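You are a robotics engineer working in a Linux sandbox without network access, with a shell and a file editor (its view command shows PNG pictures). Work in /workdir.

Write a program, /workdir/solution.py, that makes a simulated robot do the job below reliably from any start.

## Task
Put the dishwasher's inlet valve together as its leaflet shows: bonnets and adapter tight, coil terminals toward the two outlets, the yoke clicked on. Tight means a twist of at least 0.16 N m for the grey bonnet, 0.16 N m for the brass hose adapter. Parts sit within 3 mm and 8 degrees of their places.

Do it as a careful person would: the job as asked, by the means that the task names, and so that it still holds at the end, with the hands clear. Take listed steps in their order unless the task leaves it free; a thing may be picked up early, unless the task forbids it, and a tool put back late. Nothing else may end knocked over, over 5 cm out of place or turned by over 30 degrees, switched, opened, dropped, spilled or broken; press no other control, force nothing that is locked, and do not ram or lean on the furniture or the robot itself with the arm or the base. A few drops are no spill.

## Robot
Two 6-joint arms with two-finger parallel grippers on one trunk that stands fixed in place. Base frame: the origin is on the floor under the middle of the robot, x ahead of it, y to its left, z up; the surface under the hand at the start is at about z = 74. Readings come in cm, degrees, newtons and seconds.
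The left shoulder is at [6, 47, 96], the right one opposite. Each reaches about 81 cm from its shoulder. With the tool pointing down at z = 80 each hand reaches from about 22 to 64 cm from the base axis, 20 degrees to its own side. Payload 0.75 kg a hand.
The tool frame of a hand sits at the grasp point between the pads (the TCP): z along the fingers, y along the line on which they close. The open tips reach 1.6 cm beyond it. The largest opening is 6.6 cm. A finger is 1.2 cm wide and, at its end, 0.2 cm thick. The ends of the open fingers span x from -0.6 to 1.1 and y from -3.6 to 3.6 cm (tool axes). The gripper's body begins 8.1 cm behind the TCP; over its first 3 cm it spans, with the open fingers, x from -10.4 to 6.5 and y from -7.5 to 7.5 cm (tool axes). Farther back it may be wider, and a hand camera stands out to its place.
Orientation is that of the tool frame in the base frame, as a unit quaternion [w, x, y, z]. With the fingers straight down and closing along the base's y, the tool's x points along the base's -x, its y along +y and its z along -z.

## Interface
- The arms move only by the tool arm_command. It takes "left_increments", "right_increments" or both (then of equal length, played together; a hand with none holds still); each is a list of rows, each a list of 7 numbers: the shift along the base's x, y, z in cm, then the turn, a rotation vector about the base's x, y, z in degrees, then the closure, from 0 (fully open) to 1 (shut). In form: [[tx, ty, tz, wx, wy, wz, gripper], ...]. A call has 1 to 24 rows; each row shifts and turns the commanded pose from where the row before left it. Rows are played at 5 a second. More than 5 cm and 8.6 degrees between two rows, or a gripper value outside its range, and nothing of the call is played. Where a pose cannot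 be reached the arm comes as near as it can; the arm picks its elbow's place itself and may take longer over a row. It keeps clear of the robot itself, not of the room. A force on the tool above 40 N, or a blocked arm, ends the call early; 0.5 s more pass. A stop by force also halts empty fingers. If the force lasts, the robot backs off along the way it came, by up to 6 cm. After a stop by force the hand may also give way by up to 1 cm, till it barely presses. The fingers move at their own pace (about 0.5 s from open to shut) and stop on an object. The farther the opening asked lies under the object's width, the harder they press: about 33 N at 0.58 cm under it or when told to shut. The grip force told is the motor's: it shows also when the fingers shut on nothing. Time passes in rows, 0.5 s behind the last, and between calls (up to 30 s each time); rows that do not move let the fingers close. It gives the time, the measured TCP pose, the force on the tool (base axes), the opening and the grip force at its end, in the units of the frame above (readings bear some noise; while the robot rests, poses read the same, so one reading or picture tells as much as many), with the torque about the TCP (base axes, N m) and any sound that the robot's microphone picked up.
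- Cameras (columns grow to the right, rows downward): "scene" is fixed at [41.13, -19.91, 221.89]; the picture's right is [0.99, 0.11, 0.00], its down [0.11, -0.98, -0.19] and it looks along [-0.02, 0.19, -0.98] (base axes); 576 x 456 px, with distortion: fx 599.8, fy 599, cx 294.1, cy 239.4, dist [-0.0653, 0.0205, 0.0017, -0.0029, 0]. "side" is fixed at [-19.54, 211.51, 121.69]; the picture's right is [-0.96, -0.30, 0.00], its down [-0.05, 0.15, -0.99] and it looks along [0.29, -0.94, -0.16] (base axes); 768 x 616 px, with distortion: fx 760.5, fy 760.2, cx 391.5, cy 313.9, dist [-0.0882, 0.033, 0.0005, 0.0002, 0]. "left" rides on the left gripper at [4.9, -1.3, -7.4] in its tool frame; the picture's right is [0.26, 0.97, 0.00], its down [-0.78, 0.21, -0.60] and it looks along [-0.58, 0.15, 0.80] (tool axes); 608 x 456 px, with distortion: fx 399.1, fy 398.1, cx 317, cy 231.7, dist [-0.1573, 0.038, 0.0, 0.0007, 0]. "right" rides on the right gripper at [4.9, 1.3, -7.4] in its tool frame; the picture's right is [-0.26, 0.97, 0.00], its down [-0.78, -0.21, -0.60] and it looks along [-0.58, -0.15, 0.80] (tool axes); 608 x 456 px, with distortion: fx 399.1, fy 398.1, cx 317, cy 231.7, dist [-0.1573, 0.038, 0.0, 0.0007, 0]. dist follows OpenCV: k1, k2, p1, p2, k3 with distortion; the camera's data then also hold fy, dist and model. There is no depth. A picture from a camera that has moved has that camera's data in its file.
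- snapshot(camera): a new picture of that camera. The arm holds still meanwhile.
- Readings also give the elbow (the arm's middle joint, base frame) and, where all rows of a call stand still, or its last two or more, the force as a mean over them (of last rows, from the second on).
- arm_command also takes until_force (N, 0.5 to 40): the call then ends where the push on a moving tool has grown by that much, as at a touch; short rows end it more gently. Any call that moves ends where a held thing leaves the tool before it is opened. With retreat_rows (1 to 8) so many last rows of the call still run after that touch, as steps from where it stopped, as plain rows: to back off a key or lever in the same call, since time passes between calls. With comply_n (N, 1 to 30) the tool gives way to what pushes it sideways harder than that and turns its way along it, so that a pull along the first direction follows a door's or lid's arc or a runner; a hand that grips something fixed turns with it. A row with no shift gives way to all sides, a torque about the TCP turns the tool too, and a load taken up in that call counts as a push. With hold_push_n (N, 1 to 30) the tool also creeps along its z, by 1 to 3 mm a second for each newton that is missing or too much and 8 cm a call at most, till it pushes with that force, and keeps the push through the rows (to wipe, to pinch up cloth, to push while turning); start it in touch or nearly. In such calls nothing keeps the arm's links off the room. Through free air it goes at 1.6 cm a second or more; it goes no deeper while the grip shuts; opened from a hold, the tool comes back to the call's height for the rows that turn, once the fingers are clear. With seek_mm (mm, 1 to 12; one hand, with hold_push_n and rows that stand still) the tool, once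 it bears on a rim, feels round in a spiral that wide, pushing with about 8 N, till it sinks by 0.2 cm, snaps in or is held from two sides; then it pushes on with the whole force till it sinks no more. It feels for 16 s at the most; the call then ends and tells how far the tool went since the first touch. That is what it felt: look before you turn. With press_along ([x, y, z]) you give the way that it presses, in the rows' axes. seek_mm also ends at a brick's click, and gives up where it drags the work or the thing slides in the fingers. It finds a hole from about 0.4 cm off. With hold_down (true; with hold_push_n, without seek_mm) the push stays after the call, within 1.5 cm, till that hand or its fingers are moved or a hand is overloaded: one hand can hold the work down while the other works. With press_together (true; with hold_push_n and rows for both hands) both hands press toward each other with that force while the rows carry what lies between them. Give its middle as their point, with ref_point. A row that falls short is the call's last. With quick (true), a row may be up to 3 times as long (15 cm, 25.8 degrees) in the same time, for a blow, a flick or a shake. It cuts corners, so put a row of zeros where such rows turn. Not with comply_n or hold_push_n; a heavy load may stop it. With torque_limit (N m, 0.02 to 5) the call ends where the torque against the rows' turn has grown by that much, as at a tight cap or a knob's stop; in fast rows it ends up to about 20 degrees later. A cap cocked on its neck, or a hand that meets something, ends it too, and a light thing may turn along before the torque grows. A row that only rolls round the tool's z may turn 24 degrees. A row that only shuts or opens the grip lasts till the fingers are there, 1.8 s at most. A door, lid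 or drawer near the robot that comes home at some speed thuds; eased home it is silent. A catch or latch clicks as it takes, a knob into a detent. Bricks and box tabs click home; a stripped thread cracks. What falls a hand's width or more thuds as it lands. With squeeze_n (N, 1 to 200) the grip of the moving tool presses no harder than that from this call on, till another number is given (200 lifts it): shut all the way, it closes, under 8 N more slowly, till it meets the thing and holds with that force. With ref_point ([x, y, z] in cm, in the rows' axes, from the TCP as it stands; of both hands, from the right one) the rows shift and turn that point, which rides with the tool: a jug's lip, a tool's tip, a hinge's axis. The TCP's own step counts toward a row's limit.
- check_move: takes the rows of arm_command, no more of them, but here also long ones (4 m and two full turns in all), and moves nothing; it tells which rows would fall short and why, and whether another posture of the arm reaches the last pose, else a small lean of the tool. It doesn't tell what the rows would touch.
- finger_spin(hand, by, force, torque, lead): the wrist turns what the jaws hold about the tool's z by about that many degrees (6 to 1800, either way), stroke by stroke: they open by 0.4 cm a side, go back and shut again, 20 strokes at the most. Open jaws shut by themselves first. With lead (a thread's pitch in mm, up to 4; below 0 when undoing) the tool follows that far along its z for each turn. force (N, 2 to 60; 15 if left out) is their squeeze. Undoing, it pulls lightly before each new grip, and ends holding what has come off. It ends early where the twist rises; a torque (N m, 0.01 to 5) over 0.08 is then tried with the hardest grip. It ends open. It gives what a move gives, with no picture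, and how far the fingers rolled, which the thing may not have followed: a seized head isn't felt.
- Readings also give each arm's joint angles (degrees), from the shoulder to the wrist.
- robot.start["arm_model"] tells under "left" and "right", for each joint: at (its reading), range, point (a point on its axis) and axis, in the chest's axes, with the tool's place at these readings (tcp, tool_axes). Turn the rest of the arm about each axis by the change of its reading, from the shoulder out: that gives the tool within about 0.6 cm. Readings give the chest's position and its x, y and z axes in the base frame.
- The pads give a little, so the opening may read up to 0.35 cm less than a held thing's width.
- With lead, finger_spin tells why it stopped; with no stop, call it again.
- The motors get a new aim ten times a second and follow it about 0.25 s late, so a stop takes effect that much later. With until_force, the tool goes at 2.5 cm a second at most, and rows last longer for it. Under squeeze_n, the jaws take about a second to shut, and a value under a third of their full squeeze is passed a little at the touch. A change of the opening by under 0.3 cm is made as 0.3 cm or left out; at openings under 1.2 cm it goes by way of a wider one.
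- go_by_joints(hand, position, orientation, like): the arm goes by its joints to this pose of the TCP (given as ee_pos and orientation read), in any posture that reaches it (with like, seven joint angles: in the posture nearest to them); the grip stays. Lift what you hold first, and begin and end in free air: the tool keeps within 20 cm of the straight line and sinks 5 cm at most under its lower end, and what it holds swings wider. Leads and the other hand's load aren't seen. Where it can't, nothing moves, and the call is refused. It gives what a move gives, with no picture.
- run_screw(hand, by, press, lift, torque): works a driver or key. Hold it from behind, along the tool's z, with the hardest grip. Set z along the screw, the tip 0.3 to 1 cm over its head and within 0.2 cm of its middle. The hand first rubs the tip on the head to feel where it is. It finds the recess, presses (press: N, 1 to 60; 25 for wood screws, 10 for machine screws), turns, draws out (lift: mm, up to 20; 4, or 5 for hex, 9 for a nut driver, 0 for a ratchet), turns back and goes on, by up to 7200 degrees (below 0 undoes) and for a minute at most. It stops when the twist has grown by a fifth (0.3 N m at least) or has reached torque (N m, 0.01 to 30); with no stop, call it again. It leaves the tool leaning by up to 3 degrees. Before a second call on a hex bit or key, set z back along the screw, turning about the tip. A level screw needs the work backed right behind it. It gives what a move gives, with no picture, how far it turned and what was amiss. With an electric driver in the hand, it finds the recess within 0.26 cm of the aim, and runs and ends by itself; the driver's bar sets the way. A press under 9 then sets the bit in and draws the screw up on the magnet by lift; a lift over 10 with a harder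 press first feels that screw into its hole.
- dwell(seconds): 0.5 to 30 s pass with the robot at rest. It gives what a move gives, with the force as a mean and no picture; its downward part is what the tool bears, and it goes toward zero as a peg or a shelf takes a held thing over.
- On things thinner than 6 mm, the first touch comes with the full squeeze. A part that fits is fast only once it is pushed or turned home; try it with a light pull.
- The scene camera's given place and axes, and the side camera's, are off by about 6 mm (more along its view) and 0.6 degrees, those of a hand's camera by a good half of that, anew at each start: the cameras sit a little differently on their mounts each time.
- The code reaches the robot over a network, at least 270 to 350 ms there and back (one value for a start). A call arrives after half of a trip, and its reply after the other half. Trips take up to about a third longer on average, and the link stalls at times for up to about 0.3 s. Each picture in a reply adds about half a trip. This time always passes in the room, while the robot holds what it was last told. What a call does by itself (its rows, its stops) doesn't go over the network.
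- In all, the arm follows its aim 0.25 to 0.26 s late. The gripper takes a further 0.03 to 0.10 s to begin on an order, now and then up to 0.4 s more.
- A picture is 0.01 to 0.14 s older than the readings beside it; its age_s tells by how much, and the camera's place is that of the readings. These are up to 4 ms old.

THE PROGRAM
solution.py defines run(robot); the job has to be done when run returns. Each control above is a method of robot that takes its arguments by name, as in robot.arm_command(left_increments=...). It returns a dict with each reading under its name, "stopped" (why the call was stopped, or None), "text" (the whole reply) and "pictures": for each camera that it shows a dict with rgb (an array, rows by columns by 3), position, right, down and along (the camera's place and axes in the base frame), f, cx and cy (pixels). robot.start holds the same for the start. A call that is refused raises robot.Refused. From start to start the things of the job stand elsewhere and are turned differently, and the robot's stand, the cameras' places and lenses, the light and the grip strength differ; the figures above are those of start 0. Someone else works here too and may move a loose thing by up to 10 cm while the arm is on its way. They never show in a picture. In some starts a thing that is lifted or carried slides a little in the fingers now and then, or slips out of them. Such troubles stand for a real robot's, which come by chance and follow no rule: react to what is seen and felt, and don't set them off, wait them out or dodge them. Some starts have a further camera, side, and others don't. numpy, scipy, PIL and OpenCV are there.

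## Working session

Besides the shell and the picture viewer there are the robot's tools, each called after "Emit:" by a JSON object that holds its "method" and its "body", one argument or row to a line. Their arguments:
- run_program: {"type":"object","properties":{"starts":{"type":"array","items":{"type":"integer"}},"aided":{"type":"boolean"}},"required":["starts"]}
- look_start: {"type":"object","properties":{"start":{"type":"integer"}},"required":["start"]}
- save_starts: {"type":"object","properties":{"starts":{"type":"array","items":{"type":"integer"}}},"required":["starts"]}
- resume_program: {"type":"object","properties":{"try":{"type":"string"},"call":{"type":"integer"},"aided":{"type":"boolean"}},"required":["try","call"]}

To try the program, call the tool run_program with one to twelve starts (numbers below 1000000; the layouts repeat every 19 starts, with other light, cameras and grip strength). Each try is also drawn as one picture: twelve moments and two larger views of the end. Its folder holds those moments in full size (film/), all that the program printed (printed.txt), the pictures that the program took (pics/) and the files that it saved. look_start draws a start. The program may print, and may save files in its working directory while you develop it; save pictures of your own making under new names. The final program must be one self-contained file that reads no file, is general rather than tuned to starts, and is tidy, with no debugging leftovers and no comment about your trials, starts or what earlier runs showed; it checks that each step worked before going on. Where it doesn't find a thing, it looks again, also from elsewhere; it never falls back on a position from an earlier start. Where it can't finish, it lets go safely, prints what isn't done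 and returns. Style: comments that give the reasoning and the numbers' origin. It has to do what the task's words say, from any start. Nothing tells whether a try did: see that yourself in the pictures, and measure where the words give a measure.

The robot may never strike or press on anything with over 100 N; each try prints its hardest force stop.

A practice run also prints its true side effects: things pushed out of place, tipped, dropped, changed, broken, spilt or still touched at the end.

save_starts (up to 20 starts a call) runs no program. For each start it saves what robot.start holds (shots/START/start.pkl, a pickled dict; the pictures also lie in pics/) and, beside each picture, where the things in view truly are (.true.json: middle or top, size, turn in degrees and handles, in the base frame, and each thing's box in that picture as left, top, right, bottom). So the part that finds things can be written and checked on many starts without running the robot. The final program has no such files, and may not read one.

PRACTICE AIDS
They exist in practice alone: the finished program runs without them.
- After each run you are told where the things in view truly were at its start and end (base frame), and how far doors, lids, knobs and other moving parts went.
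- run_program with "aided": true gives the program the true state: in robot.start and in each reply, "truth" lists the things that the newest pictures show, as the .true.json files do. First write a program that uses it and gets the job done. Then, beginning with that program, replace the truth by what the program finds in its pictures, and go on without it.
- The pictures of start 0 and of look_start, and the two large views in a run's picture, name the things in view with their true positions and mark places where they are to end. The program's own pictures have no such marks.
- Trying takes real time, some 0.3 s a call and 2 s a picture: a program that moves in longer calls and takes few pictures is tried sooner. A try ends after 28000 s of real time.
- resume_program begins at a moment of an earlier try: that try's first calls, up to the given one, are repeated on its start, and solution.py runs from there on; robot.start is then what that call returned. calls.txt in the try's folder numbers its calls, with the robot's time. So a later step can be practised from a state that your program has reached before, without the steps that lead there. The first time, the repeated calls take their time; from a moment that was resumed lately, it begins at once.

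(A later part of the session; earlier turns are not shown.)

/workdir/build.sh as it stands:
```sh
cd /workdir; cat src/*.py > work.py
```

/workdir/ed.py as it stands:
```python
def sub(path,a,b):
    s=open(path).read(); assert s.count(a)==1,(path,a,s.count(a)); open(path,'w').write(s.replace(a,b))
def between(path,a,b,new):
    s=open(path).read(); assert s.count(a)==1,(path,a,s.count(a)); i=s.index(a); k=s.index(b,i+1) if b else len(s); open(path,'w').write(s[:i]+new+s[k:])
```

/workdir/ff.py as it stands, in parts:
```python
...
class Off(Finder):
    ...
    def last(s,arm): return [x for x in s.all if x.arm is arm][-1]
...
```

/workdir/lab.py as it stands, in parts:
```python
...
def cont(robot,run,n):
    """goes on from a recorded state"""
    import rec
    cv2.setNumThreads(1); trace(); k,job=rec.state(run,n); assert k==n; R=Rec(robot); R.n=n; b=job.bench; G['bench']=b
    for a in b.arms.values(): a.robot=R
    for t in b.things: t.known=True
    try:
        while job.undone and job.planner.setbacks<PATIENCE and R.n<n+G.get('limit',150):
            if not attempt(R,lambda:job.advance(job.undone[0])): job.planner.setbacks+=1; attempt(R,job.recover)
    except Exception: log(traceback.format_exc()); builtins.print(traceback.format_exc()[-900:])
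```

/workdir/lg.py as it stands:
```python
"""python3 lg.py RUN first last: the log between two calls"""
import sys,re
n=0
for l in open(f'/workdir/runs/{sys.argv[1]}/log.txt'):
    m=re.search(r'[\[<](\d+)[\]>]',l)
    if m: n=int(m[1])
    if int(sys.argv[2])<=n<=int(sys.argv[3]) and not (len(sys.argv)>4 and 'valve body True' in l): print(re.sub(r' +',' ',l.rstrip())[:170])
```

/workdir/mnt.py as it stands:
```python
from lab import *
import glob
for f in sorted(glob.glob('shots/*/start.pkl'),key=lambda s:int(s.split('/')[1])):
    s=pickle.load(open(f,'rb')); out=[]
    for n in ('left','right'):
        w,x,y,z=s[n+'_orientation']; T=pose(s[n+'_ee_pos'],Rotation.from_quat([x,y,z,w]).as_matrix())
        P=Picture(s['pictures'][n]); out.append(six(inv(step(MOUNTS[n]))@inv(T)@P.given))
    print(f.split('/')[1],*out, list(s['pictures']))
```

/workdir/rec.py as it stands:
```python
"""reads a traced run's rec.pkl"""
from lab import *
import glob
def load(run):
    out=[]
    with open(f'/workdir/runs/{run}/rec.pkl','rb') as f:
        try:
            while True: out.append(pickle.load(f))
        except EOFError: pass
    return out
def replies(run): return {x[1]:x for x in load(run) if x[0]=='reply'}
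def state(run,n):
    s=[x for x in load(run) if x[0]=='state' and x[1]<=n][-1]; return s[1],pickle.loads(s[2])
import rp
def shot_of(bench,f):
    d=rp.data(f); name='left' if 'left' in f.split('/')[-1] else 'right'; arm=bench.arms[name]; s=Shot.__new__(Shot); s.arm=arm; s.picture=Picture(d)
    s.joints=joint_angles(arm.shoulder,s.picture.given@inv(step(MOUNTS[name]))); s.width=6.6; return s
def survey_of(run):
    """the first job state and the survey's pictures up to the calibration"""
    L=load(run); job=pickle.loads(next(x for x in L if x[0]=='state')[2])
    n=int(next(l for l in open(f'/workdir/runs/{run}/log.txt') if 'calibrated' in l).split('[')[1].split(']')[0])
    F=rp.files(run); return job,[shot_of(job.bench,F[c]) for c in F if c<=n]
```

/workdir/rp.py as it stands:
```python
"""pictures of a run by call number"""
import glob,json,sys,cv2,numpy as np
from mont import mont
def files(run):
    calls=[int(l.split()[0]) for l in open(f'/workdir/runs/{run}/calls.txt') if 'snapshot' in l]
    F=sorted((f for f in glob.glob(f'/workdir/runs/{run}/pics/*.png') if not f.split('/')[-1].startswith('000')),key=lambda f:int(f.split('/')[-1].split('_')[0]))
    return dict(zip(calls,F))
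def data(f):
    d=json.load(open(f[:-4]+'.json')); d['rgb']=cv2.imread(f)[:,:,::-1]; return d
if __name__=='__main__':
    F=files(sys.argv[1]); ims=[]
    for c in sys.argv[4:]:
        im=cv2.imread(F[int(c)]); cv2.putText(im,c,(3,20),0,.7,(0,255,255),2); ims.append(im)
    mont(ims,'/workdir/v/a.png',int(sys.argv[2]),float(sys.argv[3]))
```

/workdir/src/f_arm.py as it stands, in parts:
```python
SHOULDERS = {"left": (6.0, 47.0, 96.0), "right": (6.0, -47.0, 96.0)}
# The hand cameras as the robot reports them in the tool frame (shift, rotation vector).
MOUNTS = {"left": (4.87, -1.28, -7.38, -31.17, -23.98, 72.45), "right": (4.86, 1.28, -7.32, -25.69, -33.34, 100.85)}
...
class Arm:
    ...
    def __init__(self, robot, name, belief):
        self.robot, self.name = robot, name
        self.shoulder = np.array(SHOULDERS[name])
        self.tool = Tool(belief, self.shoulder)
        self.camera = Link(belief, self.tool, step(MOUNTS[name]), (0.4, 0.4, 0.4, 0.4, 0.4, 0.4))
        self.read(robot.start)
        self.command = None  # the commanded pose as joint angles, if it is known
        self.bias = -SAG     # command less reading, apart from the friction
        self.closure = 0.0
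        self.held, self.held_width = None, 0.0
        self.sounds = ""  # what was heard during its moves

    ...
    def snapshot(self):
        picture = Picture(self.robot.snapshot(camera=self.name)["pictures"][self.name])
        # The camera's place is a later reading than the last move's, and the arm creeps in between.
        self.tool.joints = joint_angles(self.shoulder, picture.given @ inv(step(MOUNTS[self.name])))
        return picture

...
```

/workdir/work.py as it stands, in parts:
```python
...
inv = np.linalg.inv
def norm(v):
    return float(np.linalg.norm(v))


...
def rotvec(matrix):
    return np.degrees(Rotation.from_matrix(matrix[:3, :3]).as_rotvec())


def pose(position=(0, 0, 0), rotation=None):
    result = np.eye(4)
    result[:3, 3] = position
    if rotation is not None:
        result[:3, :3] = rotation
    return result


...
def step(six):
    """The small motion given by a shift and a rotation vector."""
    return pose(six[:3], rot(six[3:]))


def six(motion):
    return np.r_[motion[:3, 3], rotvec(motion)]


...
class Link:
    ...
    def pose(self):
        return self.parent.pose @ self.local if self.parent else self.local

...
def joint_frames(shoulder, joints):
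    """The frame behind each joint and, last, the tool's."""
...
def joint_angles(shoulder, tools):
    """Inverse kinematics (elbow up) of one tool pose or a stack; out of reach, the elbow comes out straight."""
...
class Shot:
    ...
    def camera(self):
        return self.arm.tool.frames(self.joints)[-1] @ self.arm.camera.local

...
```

```bash
cd /workdir; python3 mnt.py | tail -10; sed -n 160,275p src/b_vision.py
```

```text
60 [-0.03  0.01  0.02  0.04 -0.07 -0.09] [ 0.05 -0.01  0.02 -0.01 -0.11 -0.13] ['scene', 'right', 'left', 'side']
63 [-0.08  0.01  0.02 -0.06 -0.06 -0.15] [ 0.    0.01  0.   -0.09  0.01 -0.19] ['scene', 'right', 'left', 'side']
64 [-0.07  0.03  0.02  0.05  0.1  -0.08] [-0.   -0.01  0.02  0.11  0.02 -0.04] ['scene', 'right', 'left', 'side']
65 [-0.03 -0.22 -0.03 -0.01 -0.14 -0.08] [-0.03  0.03 -0.01 -0.04 -0.04  0.  ] ['scene', 'right', 'left', 'side']
66 [0.06 0.02 0.56 0.01 0.1  0.05] [ 0.02 -0.02  0.01  0.02  0.02  0.04] ['scene', 'right', 'left', 'side']
67 [ 0.04 -0.01 -0.01 -0.09  0.07  0.05] [-0.   -0.   -0.03 -0.    0.08  0.01] ['scene', 'right', 'left', 'side']
68 [ 0.04  0.07  0.24 -0.   -0.03 -0.07] [-0.   -0.    0.03 -0.1  -0.01  0.01] ['scene', 'right', 'left', 'side']
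69 [-0.03 -0.06 -0.05 -0.08 -0.06 -0.02] [ 0.01 -0.01  0.   -0.09 -0.09  0.05] ['scene', 'right', 'left', 'side']
70 [0.02 0.03 0.04 0.02 0.08 0.06] [ 0.01 -0.   -0.01  0.03 -0.01  0.11] ['scene', 'right', 'left', 'side']
71 [-0.08  0.06  0.03 -0.02 -0.07  0.04] [0.   0.02 0.03 0.04 0.01 0.  ] ['scene', 'right', 'left', 'side']
    """Which of a picture's eight edge maps each normal belongs to."""
    return np.round(np.arctan2(normals[..., 1], normals[..., 0]) * 8 / np.pi).astype(int) % 8


class Picture:
    """A camera picture with its lens."""

    def __init__(self, data):
        self.rgb = np.ascontiguousarray(data["rgb"])
        self.height, self.width = self.rgb.shape[:2]
        self.focal = np.array([data["f"], data.get("fy", data["f"])])
        self.centre = np.array([data["cx"], data["cy"]])
        self.dist = np.array(data.get("dist", np.zeros(5)), float)
        self.given = pose(data["position"], Rotation.from_matrix(
            np.c_[data["right"], data["down"], data["along"]]).as_matrix())

    @functools.lru_cache(maxsize=5)  # many pictures are kept, but few are worked on at a time
    def gradients(self):
        """Gradients to the right and downward in three planes, as multiples of the picture's grain."""
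        # Brightness and two colour differences; shadows leave no edge in the latter, so they count more.
        mix = np.array([[0.33, 0.34, 0.33], [0.8, -0.8, 0.0], [0.4, 0.4, -0.8]], np.float32)
        planes = cv2.GaussianBlur(cv2.transform(self.rgb.astype(np.float32), mix), (0, 0), 0.7)
        planes[..., 1:] = cv2.GaussianBlur(planes[..., 1:], (0, 0), 0.7)
        du, dv = (cv2.Scharr(planes, -1, k, 1 - k, scale=1 / 32) for k in (1, 0))
        # Most of a picture is plain, so the median gradient measures the grain.
        grain = float(np.median(np.linalg.norm(du[::3, ::3], axis=2))) + 0.15
        return du / grain, dv / grain

    def project(self, points):
        """Pixels of points given in the camera's frame."""
        points = np.asarray(points, float)
        xy = np.clip(points[..., :2] / np.maximum(points[..., 2:], 0.1), -1.5, 1.5)
        x, y = xy[..., 0], xy[..., 1]
        k1, k2, p1, p2, k3 = self.dist
        r2 = x * x + y * y
        scale = 1 + r2 * (k1 + r2 * (k2 + r2 * k3))
        return self.centre + self.focal * np.stack([x * scale + 2 * p1 * x * y + p2 * (r2 + 2 * x * x),
                                                    y * scale + 2 * p2 * x * y + p1 * (r2 + 2 * y * y)], -1)

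    def rays(self, pixels):
        pixels = np.asarray(pixels, float)
        rays = np.concatenate([(pixels - self.centre) / self.focal, np.ones(pixels.shape[:-1] + (1,))], -1)
        for _ in range(10):
            rays[..., :2] += (pixels - self.project(rays)) / self.focal
        return rays

    def indices(self, points):
        """Rows and columns of points given in the camera's frame."""
        pixels = self.project(points).astype(int)
        return pixels[..., 1].clip(0, self.height - 1), pixels[..., 0].clip(0, self.width - 1)

    def inside(self, pixels, margin=3):
        return np.all((pixels > margin) & (pixels < (self.width - 1 - margin, self.height - 1 - margin)), -1)

    @staticmethod
    def sample(image, pixels):
        return cv2.remap(image, pixels.astype(np.float32), None, cv2.INTER_LINEAR, borderMode=cv2.BORDER_REPLICATE)

    def strength(self, pixels, normals):
        """How strong an edge with the given normal is at each pixel (one row of pixels to a normal)."""
        along = normals[:, None, ::-1] * (1, -1)
        du, dv = (sum(self.sample(g, pixels + k * along) for k in (-1.2, 0, 1.2)) / 3 for g in self.gradients())
        nu, nv = normals[:, None, :1], normals[:, None, 1:]
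        across, askew = np.sum((du * nu + dv * nv) ** 2, 2), np.sum((du * nv - dv * nu) ** 2, 2)
        return np.sqrt(np.maximum(across - 2 * askew, 0))

    def nearest_edges(self, pixels, normals, reach):
        """For each pixel the offset along its normal to the likeliest edge, and that edge's quality (0 to 1)."""
        pitch = 0.5 if reach < 5 else 1.0
        offsets = np.arange(-reach - pitch, reach + 1.5 * pitch, pitch)
        s = self.strength(pixels[:, None] + offsets[:, None] * normals[:, None], normals)
        before, here, after = s[:, :-2], s[:, 1:-1], s[:, 2:]
        merit = ((here > before) & (here >= after)) * np.sqrt(np.clip(here - 2, 0, 30))
        merit *= np.exp(-(offsets[1:-1] / reach) ** 2)
        rows, best = np.arange(len(s)), merit.argmax(1)
        before, here, after = before[rows, best], here[rows, best], after[rows, best]
        fine = (after - before) / np.maximum(4 * here - 2 * before - 2 * after, 1e-6)
        return offsets[best + 1] + pitch * fine.clip(-1, 1), (merit[rows, best] > 0) * np.clip((here - 2) / 4, 0, 1)

    @functools.lru_cache(maxsize=8)
    def edge_maps(self):
        """For each of eight normal directions, how near to a clear edge of that direction each pixel is (0 to 255)."""
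        du, dv = self.gradients()
        uu, uv, vv = (np.sum(a * b, 2) for a, b in ((du, du), (du, dv), (dv, dv)))
        maps = []
        for angle in np.arange(8) * 22.5:
            c, s, _ = toward(angle)
            across = np.float32(c * c) * uu + np.float32(2 * c * s) * uv + np.float32(s * s) * vv
            level = np.sqrt(np.maximum(across - 5 * (uu + vv - across), 0))
            level = cv2.dilate(np.clip(level / 4 - 0.5, 0, 1), np.ones((3, 3)))
            maps.append((255 * cv2.GaussianBlur(level, (0, 0), 1.0)).astype(np.uint8))
        return np.array(maps)

    def any_edge(self):
        return self.edge_maps().max(0)

    def best_shifts(self, pixels, normals, weights, reach, stride=1):
        """The mean match of an outline for each shift of up to `reach` strides (rows, columns).

        With longer strides, the edges are thickened to suit.
        """
        pixels, span = np.round(pixels).astype(int), 2 * reach * stride + 1
        low, size = pixels.min(0), np.ptp(pixels, axis=0) + span
        crop = np.c_[np.eye(2), reach * stride - low]
        pen = np.ones((2 * stride - 1,) * 2)
        maps = [cv2.dilate(cv2.warpAffine(edges, crop, tuple(size), flags=cv2.INTER_NEAREST), pen)
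                for edges in self.edge_maps()]
        total = np.zeros((2 * reach + 1,) * 2, np.float32)
        for (u, v), k, weight in zip(pixels - low, direction_bins(normals), weights):
            total += np.float32(weight) * maps[k][v:v + span:stride, u:u + span:stride]
        return total / (255 * weights.sum())

    def painted(self, colour):
        """Which pixels have a colour, given as ranges of hue, saturation and brightness (that of the table is 1)."""
        hsv = cv2.cvtColor(cv2.blur(self.rgb, (3, 3)).astype(np.float32), cv2.COLOR_RGB2HSV)
```

```bash
cd /workdir; cat > mnt2.py <<'E'
from rec import *
import sys
for run in sys.argv[1:]:
    L=[x for x in load(run) if x[0]=='reply']; last=None; D={'left':[],'right':[]}
    for x in L:
        r=x[4]
        if 'left_ee_pos' in r: last=r
        if x[2]=='snapshot' and last:
            n=x[3]['camera']; p=r['pictures'][n]
            w,a,b,c=last[n+'_orientation']; T=pose(last[n+'_ee_pos'],Rotation.from_quat([a,b,c,w]).as_matrix())
            G_=pose(p['position'],Rotation.from_matrix(np.array([p['right'],p['down'],p['along']]).T).as_matrix())
            D[n].append(six(inv(step(MOUNTS[n]))@inv(T)@G_))
    print(run)
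    for n in D:
        d=np.array(D[n]); print(' ',n,len(d),'median',np.median(d,0),'mad',np.median(np.abs(d-np.median(d,0)),0),'first',d[:3,:3].round(2).tolist())
    print(list(L[-1][4].keys()) if 0 else '', [list(x[4].keys()) for x in L if x[2]=='snapshot'][:1])
E
python3 mnt2.py 052_start66 052_start68 052_start65 052_start44 052_start67 052_start63
```

```text
052_start66
  left 502 median [ 0.04 -0.01  0.53  0.06  0.03  0.  ] mad [0.02 0.02 0.02 0.04 0.04 0.04] first [[0.07, -0.01, 0.56], [0.07, -0.01, 0.53], [0.07, 0.05, 0.57]]
  right 18 median [-0.   -0.01  0.01 -0.   -0.02 -0.03] mad [0.03 0.01 0.01 0.05 0.05 0.02] first [[-0.0, -0.04, -0.0], [0.03, -0.04, 0.01], [-0.01, 0.0, 0.01]]
 [['stopped', 'text', 'taken', 'truth', 'pictures']]
052_start68
  left 390 median [-0.02  0.02  0.22 -0.   -0.03 -0.01] mad [0.05 0.02 0.02 0.05 0.04 0.03] first [[0.05, 0.03, 0.21], [0.07, -0.01, 0.22], [0.04, 0.01, 0.24]]
  right 28 median [ 0.01 -0.02 -0.01 -0.05 -0.03 -0.07] mad [0.01 0.01 0.01 0.03 0.03 0.03] first [[0.03, -0.01, -0.0], [0.04, -0.01, -0.01], [0.02, -0.01, 0.02]]
 [['stopped', 'text', 'taken', 'truth', 'pictures']]
052_start65
  left 317 median [-0.03 -0.19 -0.01 -0.01 -0.04  0.  ] mad [0.03 0.02 0.01 0.05 0.03 0.03] first [[-0.05, -0.21, -0.05], [-0.04, -0.2, -0.04], [-0.05, -0.18, -0.04]]
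  right 64 median [ 0.01  0.01 -0.01  0.   -0.01 -0.04] mad [0.01 0.02 0.01 0.04 0.05 0.04] first [[0.02, 0.01, -0.04], [0.0, -0.01, -0.02], [0.02, -0.0, -0.03]]
 [['stopped', 'text', 'taken', 'truth', 'pictures']]
052_start44
  left 226 median [ 0.   -0.01 -0.02  0.03  0.02 -0.  ] mad [0.03 0.03 0.02 0.05 0.04 0.04] first [[0.03, -0.04, -0.02], [0.04, -0.03, -0.04], [-0.01, -0.02, -0.02]]
  right 284 median [ 0.01 -0.    0.   -0.04  0.01 -0.06] mad [0.02 0.02 0.01 0.06 0.05 0.04] first [[0.01, -0.01, -0.01], [0.01, -0.03, 0.01], [-0.03, -0.01, -0.0]]
 [['stopped', 'text', 'taken', 'truth', 'pictures']]
052_start67
  left 166 median [ 0.01 -0.01 -0.03 -0.01  0.02 -0.01] mad [0.02 0.03 0.03 0.04 0.04 0.05] first [[0.04, -0.04, -0.02], [-0.01, -0.03, -0.04], [0.01, -0.03, -0.06]]
  right 16 median [-0.01 -0.01 -0.01 -0.05  0.01 -0.07] mad [0.03 0.02 0.02 0.06 0.04 0.03] first [[0.02, -0.01, -0.03], [-0.0, -0.05, 0.0], [0.0, 0.01, -0.02]]
 [['stopped', 'text', 'taken', 'truth', 'pictures']]
052_start63
  left 125 median [-0.04  0.01  0.01 -0.03  0.04 -0.1 ] mad [0.02 0.03 0.02 0.05 0.05 0.04] first [[-0.08, 0.03, -0.02], [-0.05, 0.03, 0.01], [-0.05, 0.03, 0.02]]
  right 113 median [ 0.01  0.   -0.   -0.01  0.06 -0.13] mad [0.01 0.01 0.01 0.05 0.06 0.05] first [[0.02, 0.03, 0.01], [-0.02, 0.01, 0.0], [0.02, 0.01, 0.03]]
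 [['stopped', 'text', 'taken', 'truth', 'pictures']]
```

```bash
cd /workdir; cat > mnt3.py <<'E'
from rec import *
import sys
from scipy.optimize import least_squares
for run in sys.argv[1:]:
    A=load(run); L=[x for x in A if x[0]=='reply']; last=None; D={'left':[],'right':[]}
    for x in L:
        r=x[4]
        if 'left_ee_pos' in r: last=r
        if x[2]=='snapshot' and last:
            n=x[3]['camera']; p=r['pictures'][n]
            w,a,b,c=last[n+'_orientation']; T=pose(last[n+'_ee_pos'],Rotation.from_quat([a,b,c,w]).as_matrix())
            G_=pose(p['position'],Rotation.from_matrix(np.array([p['right'],p['down'],p['along']]).T).as_matrix())
            D[n].append((T,G_))
    job=pickle.loads([x for x in A if x[0]=='state'][-1][2])
    for n in D:
        def res(p): return np.concatenate([six(inv(G_)@pose(p[:3])@T@step(MOUNTS[n])@step(p[3:]))*[1,1,1,.2,.2,.2] for T,G_ in D[n][:150]])
        s=least_squares(res,np.zeros(9),loss='soft_l1',f_scale=.02); r=res(s.x).reshape(-1,6)
        print(run,n,len(D[n]),'base',s.x[:3].round(3).tolist(),'mount',s.x[3:],'mad',(np.median(np.abs(r),0)).round(3).tolist(),'believed cam',six(inv(step(MOUNTS[n]))@job.bench.arms[n].camera.local))
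print(L[5][4]['text'][:600]); print([x[4]['pictures'] for x in L if x[2]=='snapshot'][0])
E
python3 mnt3.py 052_start66 052_start68 052_start65 052_start44 052_start67 052_start63
```

```text
052_start66 left 502 base [0.015, 0.066, -0.008] mount [-0.01  0.01  0.53  0.07  0.02  0.01] mad [0.011, 0.012, 0.011, 0.007, 0.007, 0.006] believed cam [-0.07 -0.13 -1.21 -0.15 -0.02  0.04]
052_start66 right 18 base [-0.006, -0.006, -0.091] mount [ 0.01  0.04 -0.06 -0.01 -0.   -0.03] mad [0.016, 0.015, 0.01, 0.01, 0.011, 0.004] believed cam [ 0.07  0.28 -0.34  0.49  0.14  0.14]
052_start68 left 390 base [0.028, 0.051, -0.011] mount [-0.01  0.01  0.2  -0.   -0.02 -0.01] mad [0.012, 0.013, 0.015, 0.011, 0.006, 0.007] believed cam [ 0.23 -0.1  -0.97  0.14  0.25 -0.23]
052_start68 right 28 base [-0.014, 0.001, -0.087] mount [ 0.01  0.05 -0.07 -0.06 -0.03 -0.07] mad [0.01, 0.014, 0.007, 0.007, 0.007, 0.006] believed cam [ 0.03 -0.12 -0.21  0.24 -0.04 -0.01]
052_start65 left 317 base [-0.046, -0.015, 0.002] mount [-0.01 -0.17  0.   -0.02 -0.03 -0.  ] mad [0.012, 0.013, 0.01, 0.01, 0.007, 0.006] believed cam [ 0.2   0.54  0.07 -0.44 -0.24  0.07]
052_start65 right 64 base [0.006, -0.01, -0.065] mount [ 0.01  0.04 -0.06  0.   -0.01 -0.03] mad [0.01, 0.011, 0.012, 0.007, 0.01, 0.009] believed cam [-0.25  0.09 -0.2  -0.16  0.33 -0.02]
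052_start44 left 226 base [-0.045, 0.042, -0.013] mount [-0.01  0.02 -0.    0.02  0.02 -0.01] mad [0.013, 0.011, 0.011, 0.011, 0.009, 0.008] believed cam [ 0.23 -0.35  0.17  0.16  0.25 -0.25]
052_start44 right 284 base [-0.005, -0.015, -0.088] mount [ 0.01  0.05 -0.07 -0.03  0.   -0.06] mad [0.011, 0.011, 0.011, 0.011, 0.01, 0.007] believed cam [ 0.3  -0.19 -0.22 -0.22  0.23  0.07]
052_start67 left 166 base [-0.051, 0.043, -0.006] mount [-0.01  0.01 -0.   -0.01  0.02 -0.01] mad [0.013, 0.013, 0.012, 0.007, 0.008, 0.009] believed cam [-0.28  0.11  0.11  0.33  0.03 -0.03]
052_start67 right 16 base [-0.006, -0.018, -0.093] mount [ 0.01  0.04 -0.06 -0.06  0.01 -0.07] mad [0.013, 0.014, 0.012, 0.013, 0.007, 0.006] believed cam [ 0.31 -0.38 -0.56  0.04  0.06 -0.04]
052_start63 left 125 base [0.006, -0.057, -0.014] mount [-0.01  0.02 -0.01 -0.03  0.03 -0.11] mad [0.011, 0.013, 0.011, 0.011, 0.01, 0.009] believed cam [-0.03  0.13 -0.43  0.16  0.47 -0.02]
052_start63 right 113 base [0.012, 0.008, -0.074] mount [ 0.01  0.05 -0.06 -0.02  0.06 -0.13] mad [0.01, 0.012, 0.01, 0.01, 0.012, 0.011] believed cam [-0.09  0.31 -0.39 -0.23  0.33 -0.13]
taken
{'left': {'position': array([ 18.2 ,  38.51, 102.39]), 'right': array([ 0.12,  0.99, -0.01]), 'down': array([ 0.79, -0.09,  0.61]), 'along': array([ 0.6 , -0.08, -0.79]), 'f': 399.1, 'cx': 317.0, 'cy': 231.7, 'fy': 398.1, 'dist': array([-0.16,  0.04,  0.  ,  0.  ,  0.  ]), 'model': 'radial', 'age_s': 0.107}}
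```

```bash
cd /workdir; cat > mnt4.py <<'E'
from rec import *
import sys
from scipy.optimize import least_squares
tot={}
for run in sys.argv[1:]:
    A=load(run); L=[x for x in A if x[0]=='reply']; last=None; D={'left':[],'right':[]}
    for x in L:
        r=x[4]
        if 'left_ee_pos' in r: last=r
        if x[2]=='snapshot' and last:
            n=x[3]['camera']; p=r['pictures'][n]
            w,a,b,c=last[n+'_orientation']; T=pose(last[n+'_ee_pos'],Rotation.from_quat([a,b,c,w]).as_matrix())
            G_=pose(p['position'],Rotation.from_matrix(np.array([p['right'],p['down'],p['along']]).T).as_matrix())
            D[n].append((T,G_))
    for n in D:
        if len(D[n])<60: continue
        def res(p,S): return np.concatenate([six(inv(G_)@pose(p[:3])@T@step(MOUNTS[n])@step(p[3:]))*[1,1,1,.2,.2,.2] for T,G_ in S])
        s=least_squares(res,np.zeros(9),loss='soft_l1',f_scale=.02,args=(D[n][::3],)); p=s.x
        ideal=[inv(pose(p[:3]))@G_@inv(step(MOUNTS[n])@step(p[3:])) for T,G_ in D[n]]
        S=[six(inv(T)@G_) for T,G_ in D[n]]
        for name,f in dict(none=lambda i:D[n][i][0],const=lambda i:D[n][i][1]@inv(step(MOUNTS[n])),first=lambda i:D[n][i][1]@inv(step(S[0])),**{f'med{w}':(lambda i,w=w:D[n][i][1]@inv(step(np.median(S[max(0,i-w+1):i+1],0)))) for w in (5,9,15,30,1000)}).items():
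            tot.setdefault(name,[]).extend(norm((f(i)-ideal[i])[:2,3]) for i in range(len(S)))
for k,v in tot.items(): print(k,np.percentile(v,[50,75,90,97,99,100]).round(3).tolist())
E
python3 mnt4.py 052_start{44,45,60,63,64,67,69,70,71}; python3 mnt4.py 052_start{65,66,68}
```

```text
none [0.021, 0.029, 0.038, 0.048, 0.058, 0.165]
const [0.061, 0.071, 0.082, 0.088, 0.093, 0.096]
first [0.051, 0.101, 0.138, 0.186, 0.188, 0.189]
med5 [0.025, 0.045, 0.085, 0.116, 0.131, 0.158]
med9 [0.029, 0.059, 0.095, 0.119, 0.132, 0.147]
med15 [0.033, 0.066, 0.102, 0.124, 0.13, 0.146]
med30 [0.039, 0.078, 0.108, 0.119, 0.128, 0.137]
med1000 [0.037, 0.081, 0.104, 0.12, 0.129, 0.134]
none [0.019, 0.028, 0.037, 0.045, 0.055, 0.077]
const [0.173, 0.303, 0.387, 0.428, 0.437, 0.482]
first [0.042, 0.098, 0.117, 0.133, 0.136, 0.159]
med5 [0.015, 0.024, 0.053, 0.095, 0.113, 0.125]
med9 [0.014, 0.028, 0.064, 0.095, 0.112, 0.132]
med15 [0.015, 0.037, 0.073, 0.096, 0.113, 0.128]
med30 [0.017, 0.046, 0.081, 0.102, 0.116, 0.13]
med1000 [0.03, 0.076, 0.086, 0.098, 0.102, 0.124]
```

```bash
cd /workdir; cat > mnt5.py <<'E'
from rec import *
import sys
from scipy.optimize import least_squares
rows=[]
for run in sys.argv[1:]:
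    A=load(run); L=[x for x in A if x[0]=='reply']; last=None; D={'left':[],'right':[]}
    for x in L:
        r=x[4]
        if 'left_ee_pos' in r:
            last=x
        if x[2]=='snapshot' and last:
            n=x[3]['camera']; p=r['pictures'][n]; l=last[4]
            w,a,b,c=l[n+'_orientation']; T=pose(l[n+'_ee_pos'],Rotation.from_quat([a,b,c,w]).as_matrix())
            G_=pose(p['position'],Rotation.from_matrix(np.array([p['right'],p['down'],p['along']]).T).as_matrix())
            D[n].append((T,G_,x[1],last))
    for n in D:
        if len(D[n])<60: continue
        def res(p,S): return np.concatenate([six(inv(G_)@pose(p[:3])@T@step(MOUNTS[n])@step(p[3:]))*[1,1,1,.2,.2,.2] for T,G_,*_ in S])
        s=least_squares(res,np.zeros(9),loss='soft_l1',f_scale=.02,args=(D[n][::3],)); p=s.x
        for T,G_,k,last in D[n]:
            I=inv(pose(p[:3]))@G_@inv(step(MOUNTS[n])@step(p[3:]))
            rows.append((norm((I-T)[:3,3]),norm(rotvec(I@inv(T))),run,k,n,(I-T)[:3,3].round(2),last[2],[q for q in last[3]],len(next(iter(last[3].values()))) if last[2]=='arm_command' else 0,last[4]['stopped']))
a=np.array([r[:2] for r in rows]); print(len(a),np.percentile(a,[50,90,99,99.9,100],axis=0).T)
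for r in sorted(rows,key=lambda r:-r[0]-r[1]*.2)[:25]: print('%.2f %.2f'%r[:2],*r[2:])
E
python3 mnt5.py 052_start{44,45,60,63,64,65,66,67,68,69,70,71}
```

```text
3465 [[0.03 0.04 0.07 0.18 0.32]
 [0.1  0.16 0.22 0.38 0.5 ]]
0.32 0.35 052_start67 369 left [-0.09  0.09 -0.3 ] arm_command ['left_increments'] 19 None
0.26 0.48 052_start44 1126 right [-0.09 -0.13 -0.22] arm_command ['right_increments'] 10 None
0.20 0.38 052_start64 798 left [ 0.13 -0.1   0.12] arm_command ['left_increments'] 5 None
0.14 0.50 052_start44 987 right [ 0.04  0.13 -0.03] arm_command ['right_increments'] 1 None
0.18 0.21 052_start60 254 left [ 0.    0.04 -0.17] arm_command ['left_increments'] 19 None
0.14 0.39 052_start45 428 left [-0.01 -0.11  0.08] arm_command ['left_increments'] 8 None
0.13 0.42 052_start69 628 left [ 0.11 -0.01  0.07] arm_command ['left_increments'] 5 None
0.16 0.16 052_start70 188 left [-0.01  0.07 -0.14] arm_command ['left_increments'] 14 None
0.18 0.07 052_start65 1330 left [-0.03  0.01 -0.17] arm_command ['left_increments'] 14 None
0.12 0.26 052_start65 1214 left [ 0.   -0.03  0.12] arm_command ['left_increments'] 8 None
0.14 0.17 052_start65 1295 right [-0.01 -0.04 -0.13] arm_command ['right_increments'] 1 None
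0.13 0.18 052_start69 385 left [ 0.03 -0.03  0.12] arm_command ['left_increments'] 8 None
0.09 0.37 052_start67 580 left [-0.05 -0.01 -0.07] arm_command ['left_increments'] 1 None
0.13 0.15 052_start66 949 left [-0.04  0.04 -0.12] arm_command ['left_increments'] 19 None
0.12 0.15 052_start68 639 left [ 0.03 -0.    0.12] arm_command ['left_increments'] 8 None
0.13 0.09 052_start70 561 left [0.   0.   0.13] arm_command ['left_increments'] 9 None
0.13 0.06 052_start66 498 left [ 0.03 -0.05  0.11] arm_command ['left_increments'] 7 None
0.10 0.18 052_start45 246 left [-0.04  0.02 -0.09] arm_command ['left_increments'] 14 None
0.10 0.20 052_start70 197 left [-0.    0.05 -0.09] arm_command ['left_increments'] 14 None
0.09 0.18 052_start66 206 left [-0.04  0.05  0.07] arm_command ['left_increments'] 1 None
0.09 0.19 052_start70 200 left [-0.02  0.05 -0.07] arm_command ['left_increments'] 14 None
0.10 0.13 052_start66 310 left [-0.04  0.01 -0.09] arm_command ['left_increments'] 14 None
0.09 0.14 052_start67 479 left [-0.01 -0.08  0.04] arm_command ['left_increments'] 1 None
0.07 0.24 052_start45 323 left [-0.04 -0.06  0.01] arm_command ['left_increments'] 8 None
0.09 0.10 052_start69 1171 right [ 0.06 -0.    0.07] arm_command ['right_increments'] 5 None
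```

```bash
cd /workdir; python3 - <<'E'
from ed import *
sub('src/f_arm.py','''        # The camera's place is a later reading than the last move's, and the arm creeps in between.
        self.tool.joints = joint_angles(self.shoulder, picture.given @ inv(step(MOUNTS[self.name])))
''','''        # The camera's place is a later reading than the last move's, and now and then the arm creeps in between.
        # At rest, the place that it is given on the hand varies by a millimetre.
        tool = joint_frames(self.shoulder, self.joints)[-1]
        self.mounts.append(six(inv(tool) @ picture.given))
        creep = step(self.mounts[-1]) @ inv(step(np.median(self.mounts, 0)))
        if norm(creep[:3, 3]) + 0.3 * norm(rotvec(creep)) > 0.22:
            self.tool.joints = joint_angles(self.shoulder, tool @ creep)
''')
sub('src/f_arm.py','''step(MOUNTS[name]), (0.4, 0.4, 0.4, 0.4, 0.4, 0.4))
''','''step(MOUNTS[name]), (0.4, 0.4, 0.6, 0.4, 0.4, 0.4))
        self.mounts = collections.deque(maxlen=15)  # the camera on the hand, as the last pictures gave it
''')
sub('src/f_arm.py','''# The hand cameras as the robot reports them in the tool frame (shift, rotation vector).''','''# Where the robot's description puts the hand cameras in the tool frame (shift, rotation vector).''')
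sub('lab.py','''    for a in b.arms.values(): a.robot=R
''','''    for a in b.arms.values(): a.robot=R; a.mounts=collections.deque(maxlen=15)
''')
E
sh build.sh; python3 lg.py 052_start44 440 720 x | cut -c1-200
```

```text
 [440] diaphragm True s0.66v0.92 d [ 0. -0. 0.1] err[5.7 3. 1.5] tilt 0/1
 [444] aimed [0.3 0.3 0.8]
 [445] diaphragm True s0.66v0.94 d [-0. -0. 0.] err[5.8 3.1 1.2] tilt 0/1
 [449] aimed [0.4 0.2 0.3]
 [450] diaphragm True s0.65v0.93 d [ 0. -0. 0.] err[6. 2.8 1.3] tilt 0/1
 [452] aimed [0. 0.2 1.2]
 [453] diaphragm True s0.66v0.93 d [ 0. -0. 0.] err[5.8 3. 1.3] tilt 0/1
 [454] bear 0.45 F [-1.8 4.2 4.4]
 [455] down 1.1 [ 1.1 -1.8 0.9] F [-1.1 2.1 3.6] true [ 2.94 -0.01 3.6 ] t0 y-11 body[41.1, -8.7] 16.0
 [456] diaphragm True s0.57v0.91 s0.63v0.91 s0.61v0.93 d [-0. -0. -0.] err[5.8 2.8 1.3] tilt 1/0
 [456] inserted [ 3.04 -0.12 2.96] true [ 2.94 -0.01 3.6 ] t0 y-11 body[41.1, -8.7] 16.0
 [459] diaphragm True s0.81v1.01 d [-0.3 0.5 0.9] err[5.7 3.4 0.6] tilt 1/0
== [459] t=1371 done diaphragm [3. 0.06 2.89] true [ 2.94 -0.01 3.6 ] t0 y-11 body[41.1, -8.7] 16.0
 [459] to grip plunger left at [44.25 13.03 75.98] tilt 0 pitch 0
 [463] plunger True s0.61v1.00 s0.62v1.00 d [-0.2 0.4 -0.1] err[ 4.3 2.7 -0.4] tilt 0/0
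 [467] aimed [-0.1 -0.3 0.5]
 [468] plunger True s0.65v1.00 d [ 0. -0.1 0. ] err[ 4.3 2.6 -0.3] tilt 0/0
 [469] down 2.8 [ 0.1 0.2 -0.4] F [0.2 0.1 2. ]
 [470] shut 1.1
 [470] gripped plunger left tilt 0 pitch 0 w 1.1/1.19 at [44.38 12.93 77.39] q [-42. 45. 77. -0. 58. 3.]
 [472] plunger True s0.65v0.95 d [ 0.3 -0.2 0.2] err[ 4.4 2.7 -0.3] tilt 2/1
 [472] to set down
 [474] plunger True s0.63v0.95 d [-0. 0. 0.1] err[ 5.3 2.1 -0.2] tilt 0/1
 [476] aimed [-0.5 0.4 -0.8]
 [477] plunger True s0.58v0.95 s0.59v0.96 s0.52v1.00 d [-0. 0. 0.] err[ 5. 1.9 -0.5] tilt 0/1
 [478] down 0.8 [-0.2 -0.2 0.5] F [-0.1 -0.7 4.8] true [-7.94 12.47 2. ] t1 y-135 body[41.1, -8.7] 16.0
 [483] plunger True s0.42v1.00 s0.53v1.01 d [-3.2 3. -0. ] err[ 2.5 3.8 -0. ] tilt 0/0
 [483] set down [29.26 1.61 85.36]
 [483] to grip plunger right at [30.66 0.28 76. ] tilt 0 pitch 0
 [488] plunger True s0.56v1.00 s0.57v1.00 d [ 2.4 -2.4 -0.1] err[ 4.9 1.3 -0.1] tilt 1/0
 [490] aimed [-0.6 0.8 -0.5]
 [491] plunger True s0.46v1.00 s0.45v1.00 d [-0.1 -0.2 -0.3] err[ 4.8 1.1 -0.4] tilt 1/0
 [492] down 2.8 [-0.6 0.2 -0.1] F [1. 0.8 1.2]
 [493] shut 1.1
 [493] gripped plunger right tilt 1 pitch 0 w 1.1/1.19 at [30.97 0.29 77.52] q [63. 48. 70. -2. 62. -2.]
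 [495] plunger True s0.57v0.95 s0.63v0.95 s0.63v0.95 d [ 0.4 0.4 -0.8] err[ 5.5 1.7 -1.2] tilt 1/1
 [495] to insert
 [497] plunger True s0.66v0.95 d [ 0.5 0.3 -0.1] err[ 7. 2.3 -0.7] tilt 1/1
 [501] aimed [-0.1 -0.3 0.5]
 [502] plunger True s0.71v0.95 d [ 0.2 0.1 -0.3] err[ 6.9 2.8 -1.4] tilt 0/1
 [503] bear 0.48 F [1. 1.3 1.3]
 [504] down 1.3 [ 0.6 0.4 -1.9] F [3.4 2.1 3. ] true [-2.98 0.02 5.6 ] t1 y-142 body[41.1, -8.7] 16.0
 [505] plunger True s0.54v0.88 s0.67v0.83 d [ 0.1 0.1 -6.3] err[ 6.6 2.5 -7.5] tilt 8/1
 [507] plunger True s0.66v0.93 d [2.3 1.3 1.7] err[ 9.6 4.1 -5.9] tilt 4/1
 [512] aimed [0.3 0. 0.5]
 [513] plunger True s0.65v0.92 d [ 0.1 0.1 -0.2] err[10.2 4.2 -5.4] tilt 0/4
 [514] down 1.3 [0.8 0.6 1.7] F [-0.2 0.3 5.2] true [-3.33 -0.09 6.4 ] t4 y-142 body[41.1, -8.7] 16.0
 [515] plunger True s0.64v0.86 d [ 0.1 0. -0.1] err[ 9.5 4.6 -5.9] tilt 0/4
 [515] inserted [-2.91 0.05 3.82] true [-3.33 -0.09 6.4 ] t4 y-142 body[41.1, -8.7] 16.0
 [518] plunger False s0.16v0.95 s0.32v1.01 d [0. 0. 0.] err[-28.3 -0.1 15.9] tilt 0/98
!! [518] Setback: the plunger isn't where it should be.
 [518] to relocate plunger [ 39.18 -10.61 79.59]
 [521] plunger False s0.20v0.96 s0.31v1.00 d [0. 0. 0.] err[-28.3 -0.1 15.9] tilt 0/98
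 [523] plunger True s0.15v0.91 s0.45v0.94 d [ 2.1 -5.5 -5.2] err[-26.2 -5.6 10.8] tilt 17/98
 [523] relocated plunger lost=False [ 39.39 -11.16 79.08] err[-26.2 -5.6 10.8] tilt 17/98
 [526] plunger False s0.36v0.95 s0.46v0.85 d [0. 0. 0.] err[-26.2 -5.6 10.8] tilt 17/98
 [528] plunger False s0.35v0.79 s0.34v0.81 d [0. 0. 0.] err[-26.1 -5.6 10.8] tilt 17/98
!! [528] Setback: the plunger isn't in its seat.
 [528] to relocate plunger [ 39.39 -11.16 79.08]
 [530] plunger False s0.38v0.97 s0.32v0.96 d [0. 0. 0.] err[-26.1 -5.6 10.8] tilt 17/98
 [533] plunger False s0.39v0.85 s0.43v0.86 d [0. 0. 0.] err[-26.1 -5.6 10.8] tilt 17/98
 [545] find plunger False [ 39.39 -11.16 79.08] err[-26.1 -5.6 10.8] tilt 17/98
 [545] VALVE search plunger False 0.27 true [ 0.34 -0.72 4. ] t98 y-104 body[41.1, -8.7] 16.0
 [608] find plunger False [ 39.39 -11.16 79.08] err[-26.1 -5.6 10.8] tilt 17/98
 [608] VALVE search plunger False 0.23 true [ 0.34 -0.72 4. ] t98 y-104 body[41.1, -8.7] 16.0
 [681] relocated plunger lost=False [ 39.39 -11.16 79.08] err[-26.1 -5.6 10.8] tilt 17/98
 [684] plunger False s0.35v0.98 s0.25v0.98 d [0. 0. 0.] err[-26.1 -5.6 10.8] tilt 17/98
 [686] plunger False s0.41v0.87 s0.45v0.95 d [0. 0. 0.] err[-26.1 -5.6 10.8] tilt 17/98
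!! [686] Setback: the plunger isn't in its seat.
 [686] to relocate plunger [ 39.39 -11.16 79.08]
 [689] plunger True s0.34v0.92 s0.53v0.89 d [ 2.6 -0.9 2.3] err[-23.5 -6.5 13.1] tilt 14/98
 [691] plunger False s0.03v0.94 s0.26v0.89 d [0. 0. 0.] err[-23.6 -6.5 13.1] tilt 14/98
 [691] relocated plunger lost=False [ 39.65 -11.25 79.31] err[-23.6 -6.5 13.1] tilt 14/98
 [693] plunger False s0.32v0.94 s0.36v0.99 d [0. 0. 0.] err[-23.5 -6.5 13.1] tilt 14/98
 [696] plunger False s0.21v0.88 s0.42v0.86 d [0. 0. 0.] err[-23.6 -6.5 13.1] tilt 14/98
!! [696] Setback: the plunger isn't in its seat.
 [696] to relocate plunger [ 39.65 -11.25 79.31]
 [698] plunger True s0.13v0.88 s0.47v0.94 d [ 3.8 -5.3 -10.2] err[-19.8 -11.8 3. ] tilt 13/98
 [700] plunger False s0.44v1.01 s0.47v1.01 d [0. 0. 0.] err[-19.8 -11.8 3. ] tilt 13/98
 [700] relocated plunger lost=False [ 40.03 -11.78 78.3 ] err[-19.8 -11.8 3. ] tilt 13/98
 [702] plunger True s0.51v0.94 s0.51v0.91 d [ 0.5 -3. -0.8] err[-19.3 -14.8 2.2] tilt 14/98
 [704] plunger False s0.03v0.89 s0.31v0.83 d [0. 0. 0.] err[-19.2 -14.8 2.2] tilt 14/98
!! [704] Setback: the plunger doesn't sit well.
 [704] to grip plunger right at [ 40.08 -12.08 78.22] tilt 14 pitch 0
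 [708] plunger False s0.35v0.96 s0.36v0.92 d [0. 0. 0.] err[-19.3 -14.8 2.3] tilt 14/98
!! [708] Setback: the plunger isn't where it should be.
 [708] to relocate plunger [ 40.07 -12.08 78.23]
 [716] find plunger False [ 40.07 -12.08 78.22] err[-19.3 -14.8 2.2] tilt 14/98
 [716] VALVE search plunger False 0.27 true [ 0.34 -0.72 4. ] t98 y-104 body[41.1, -8.7] 16.0
```

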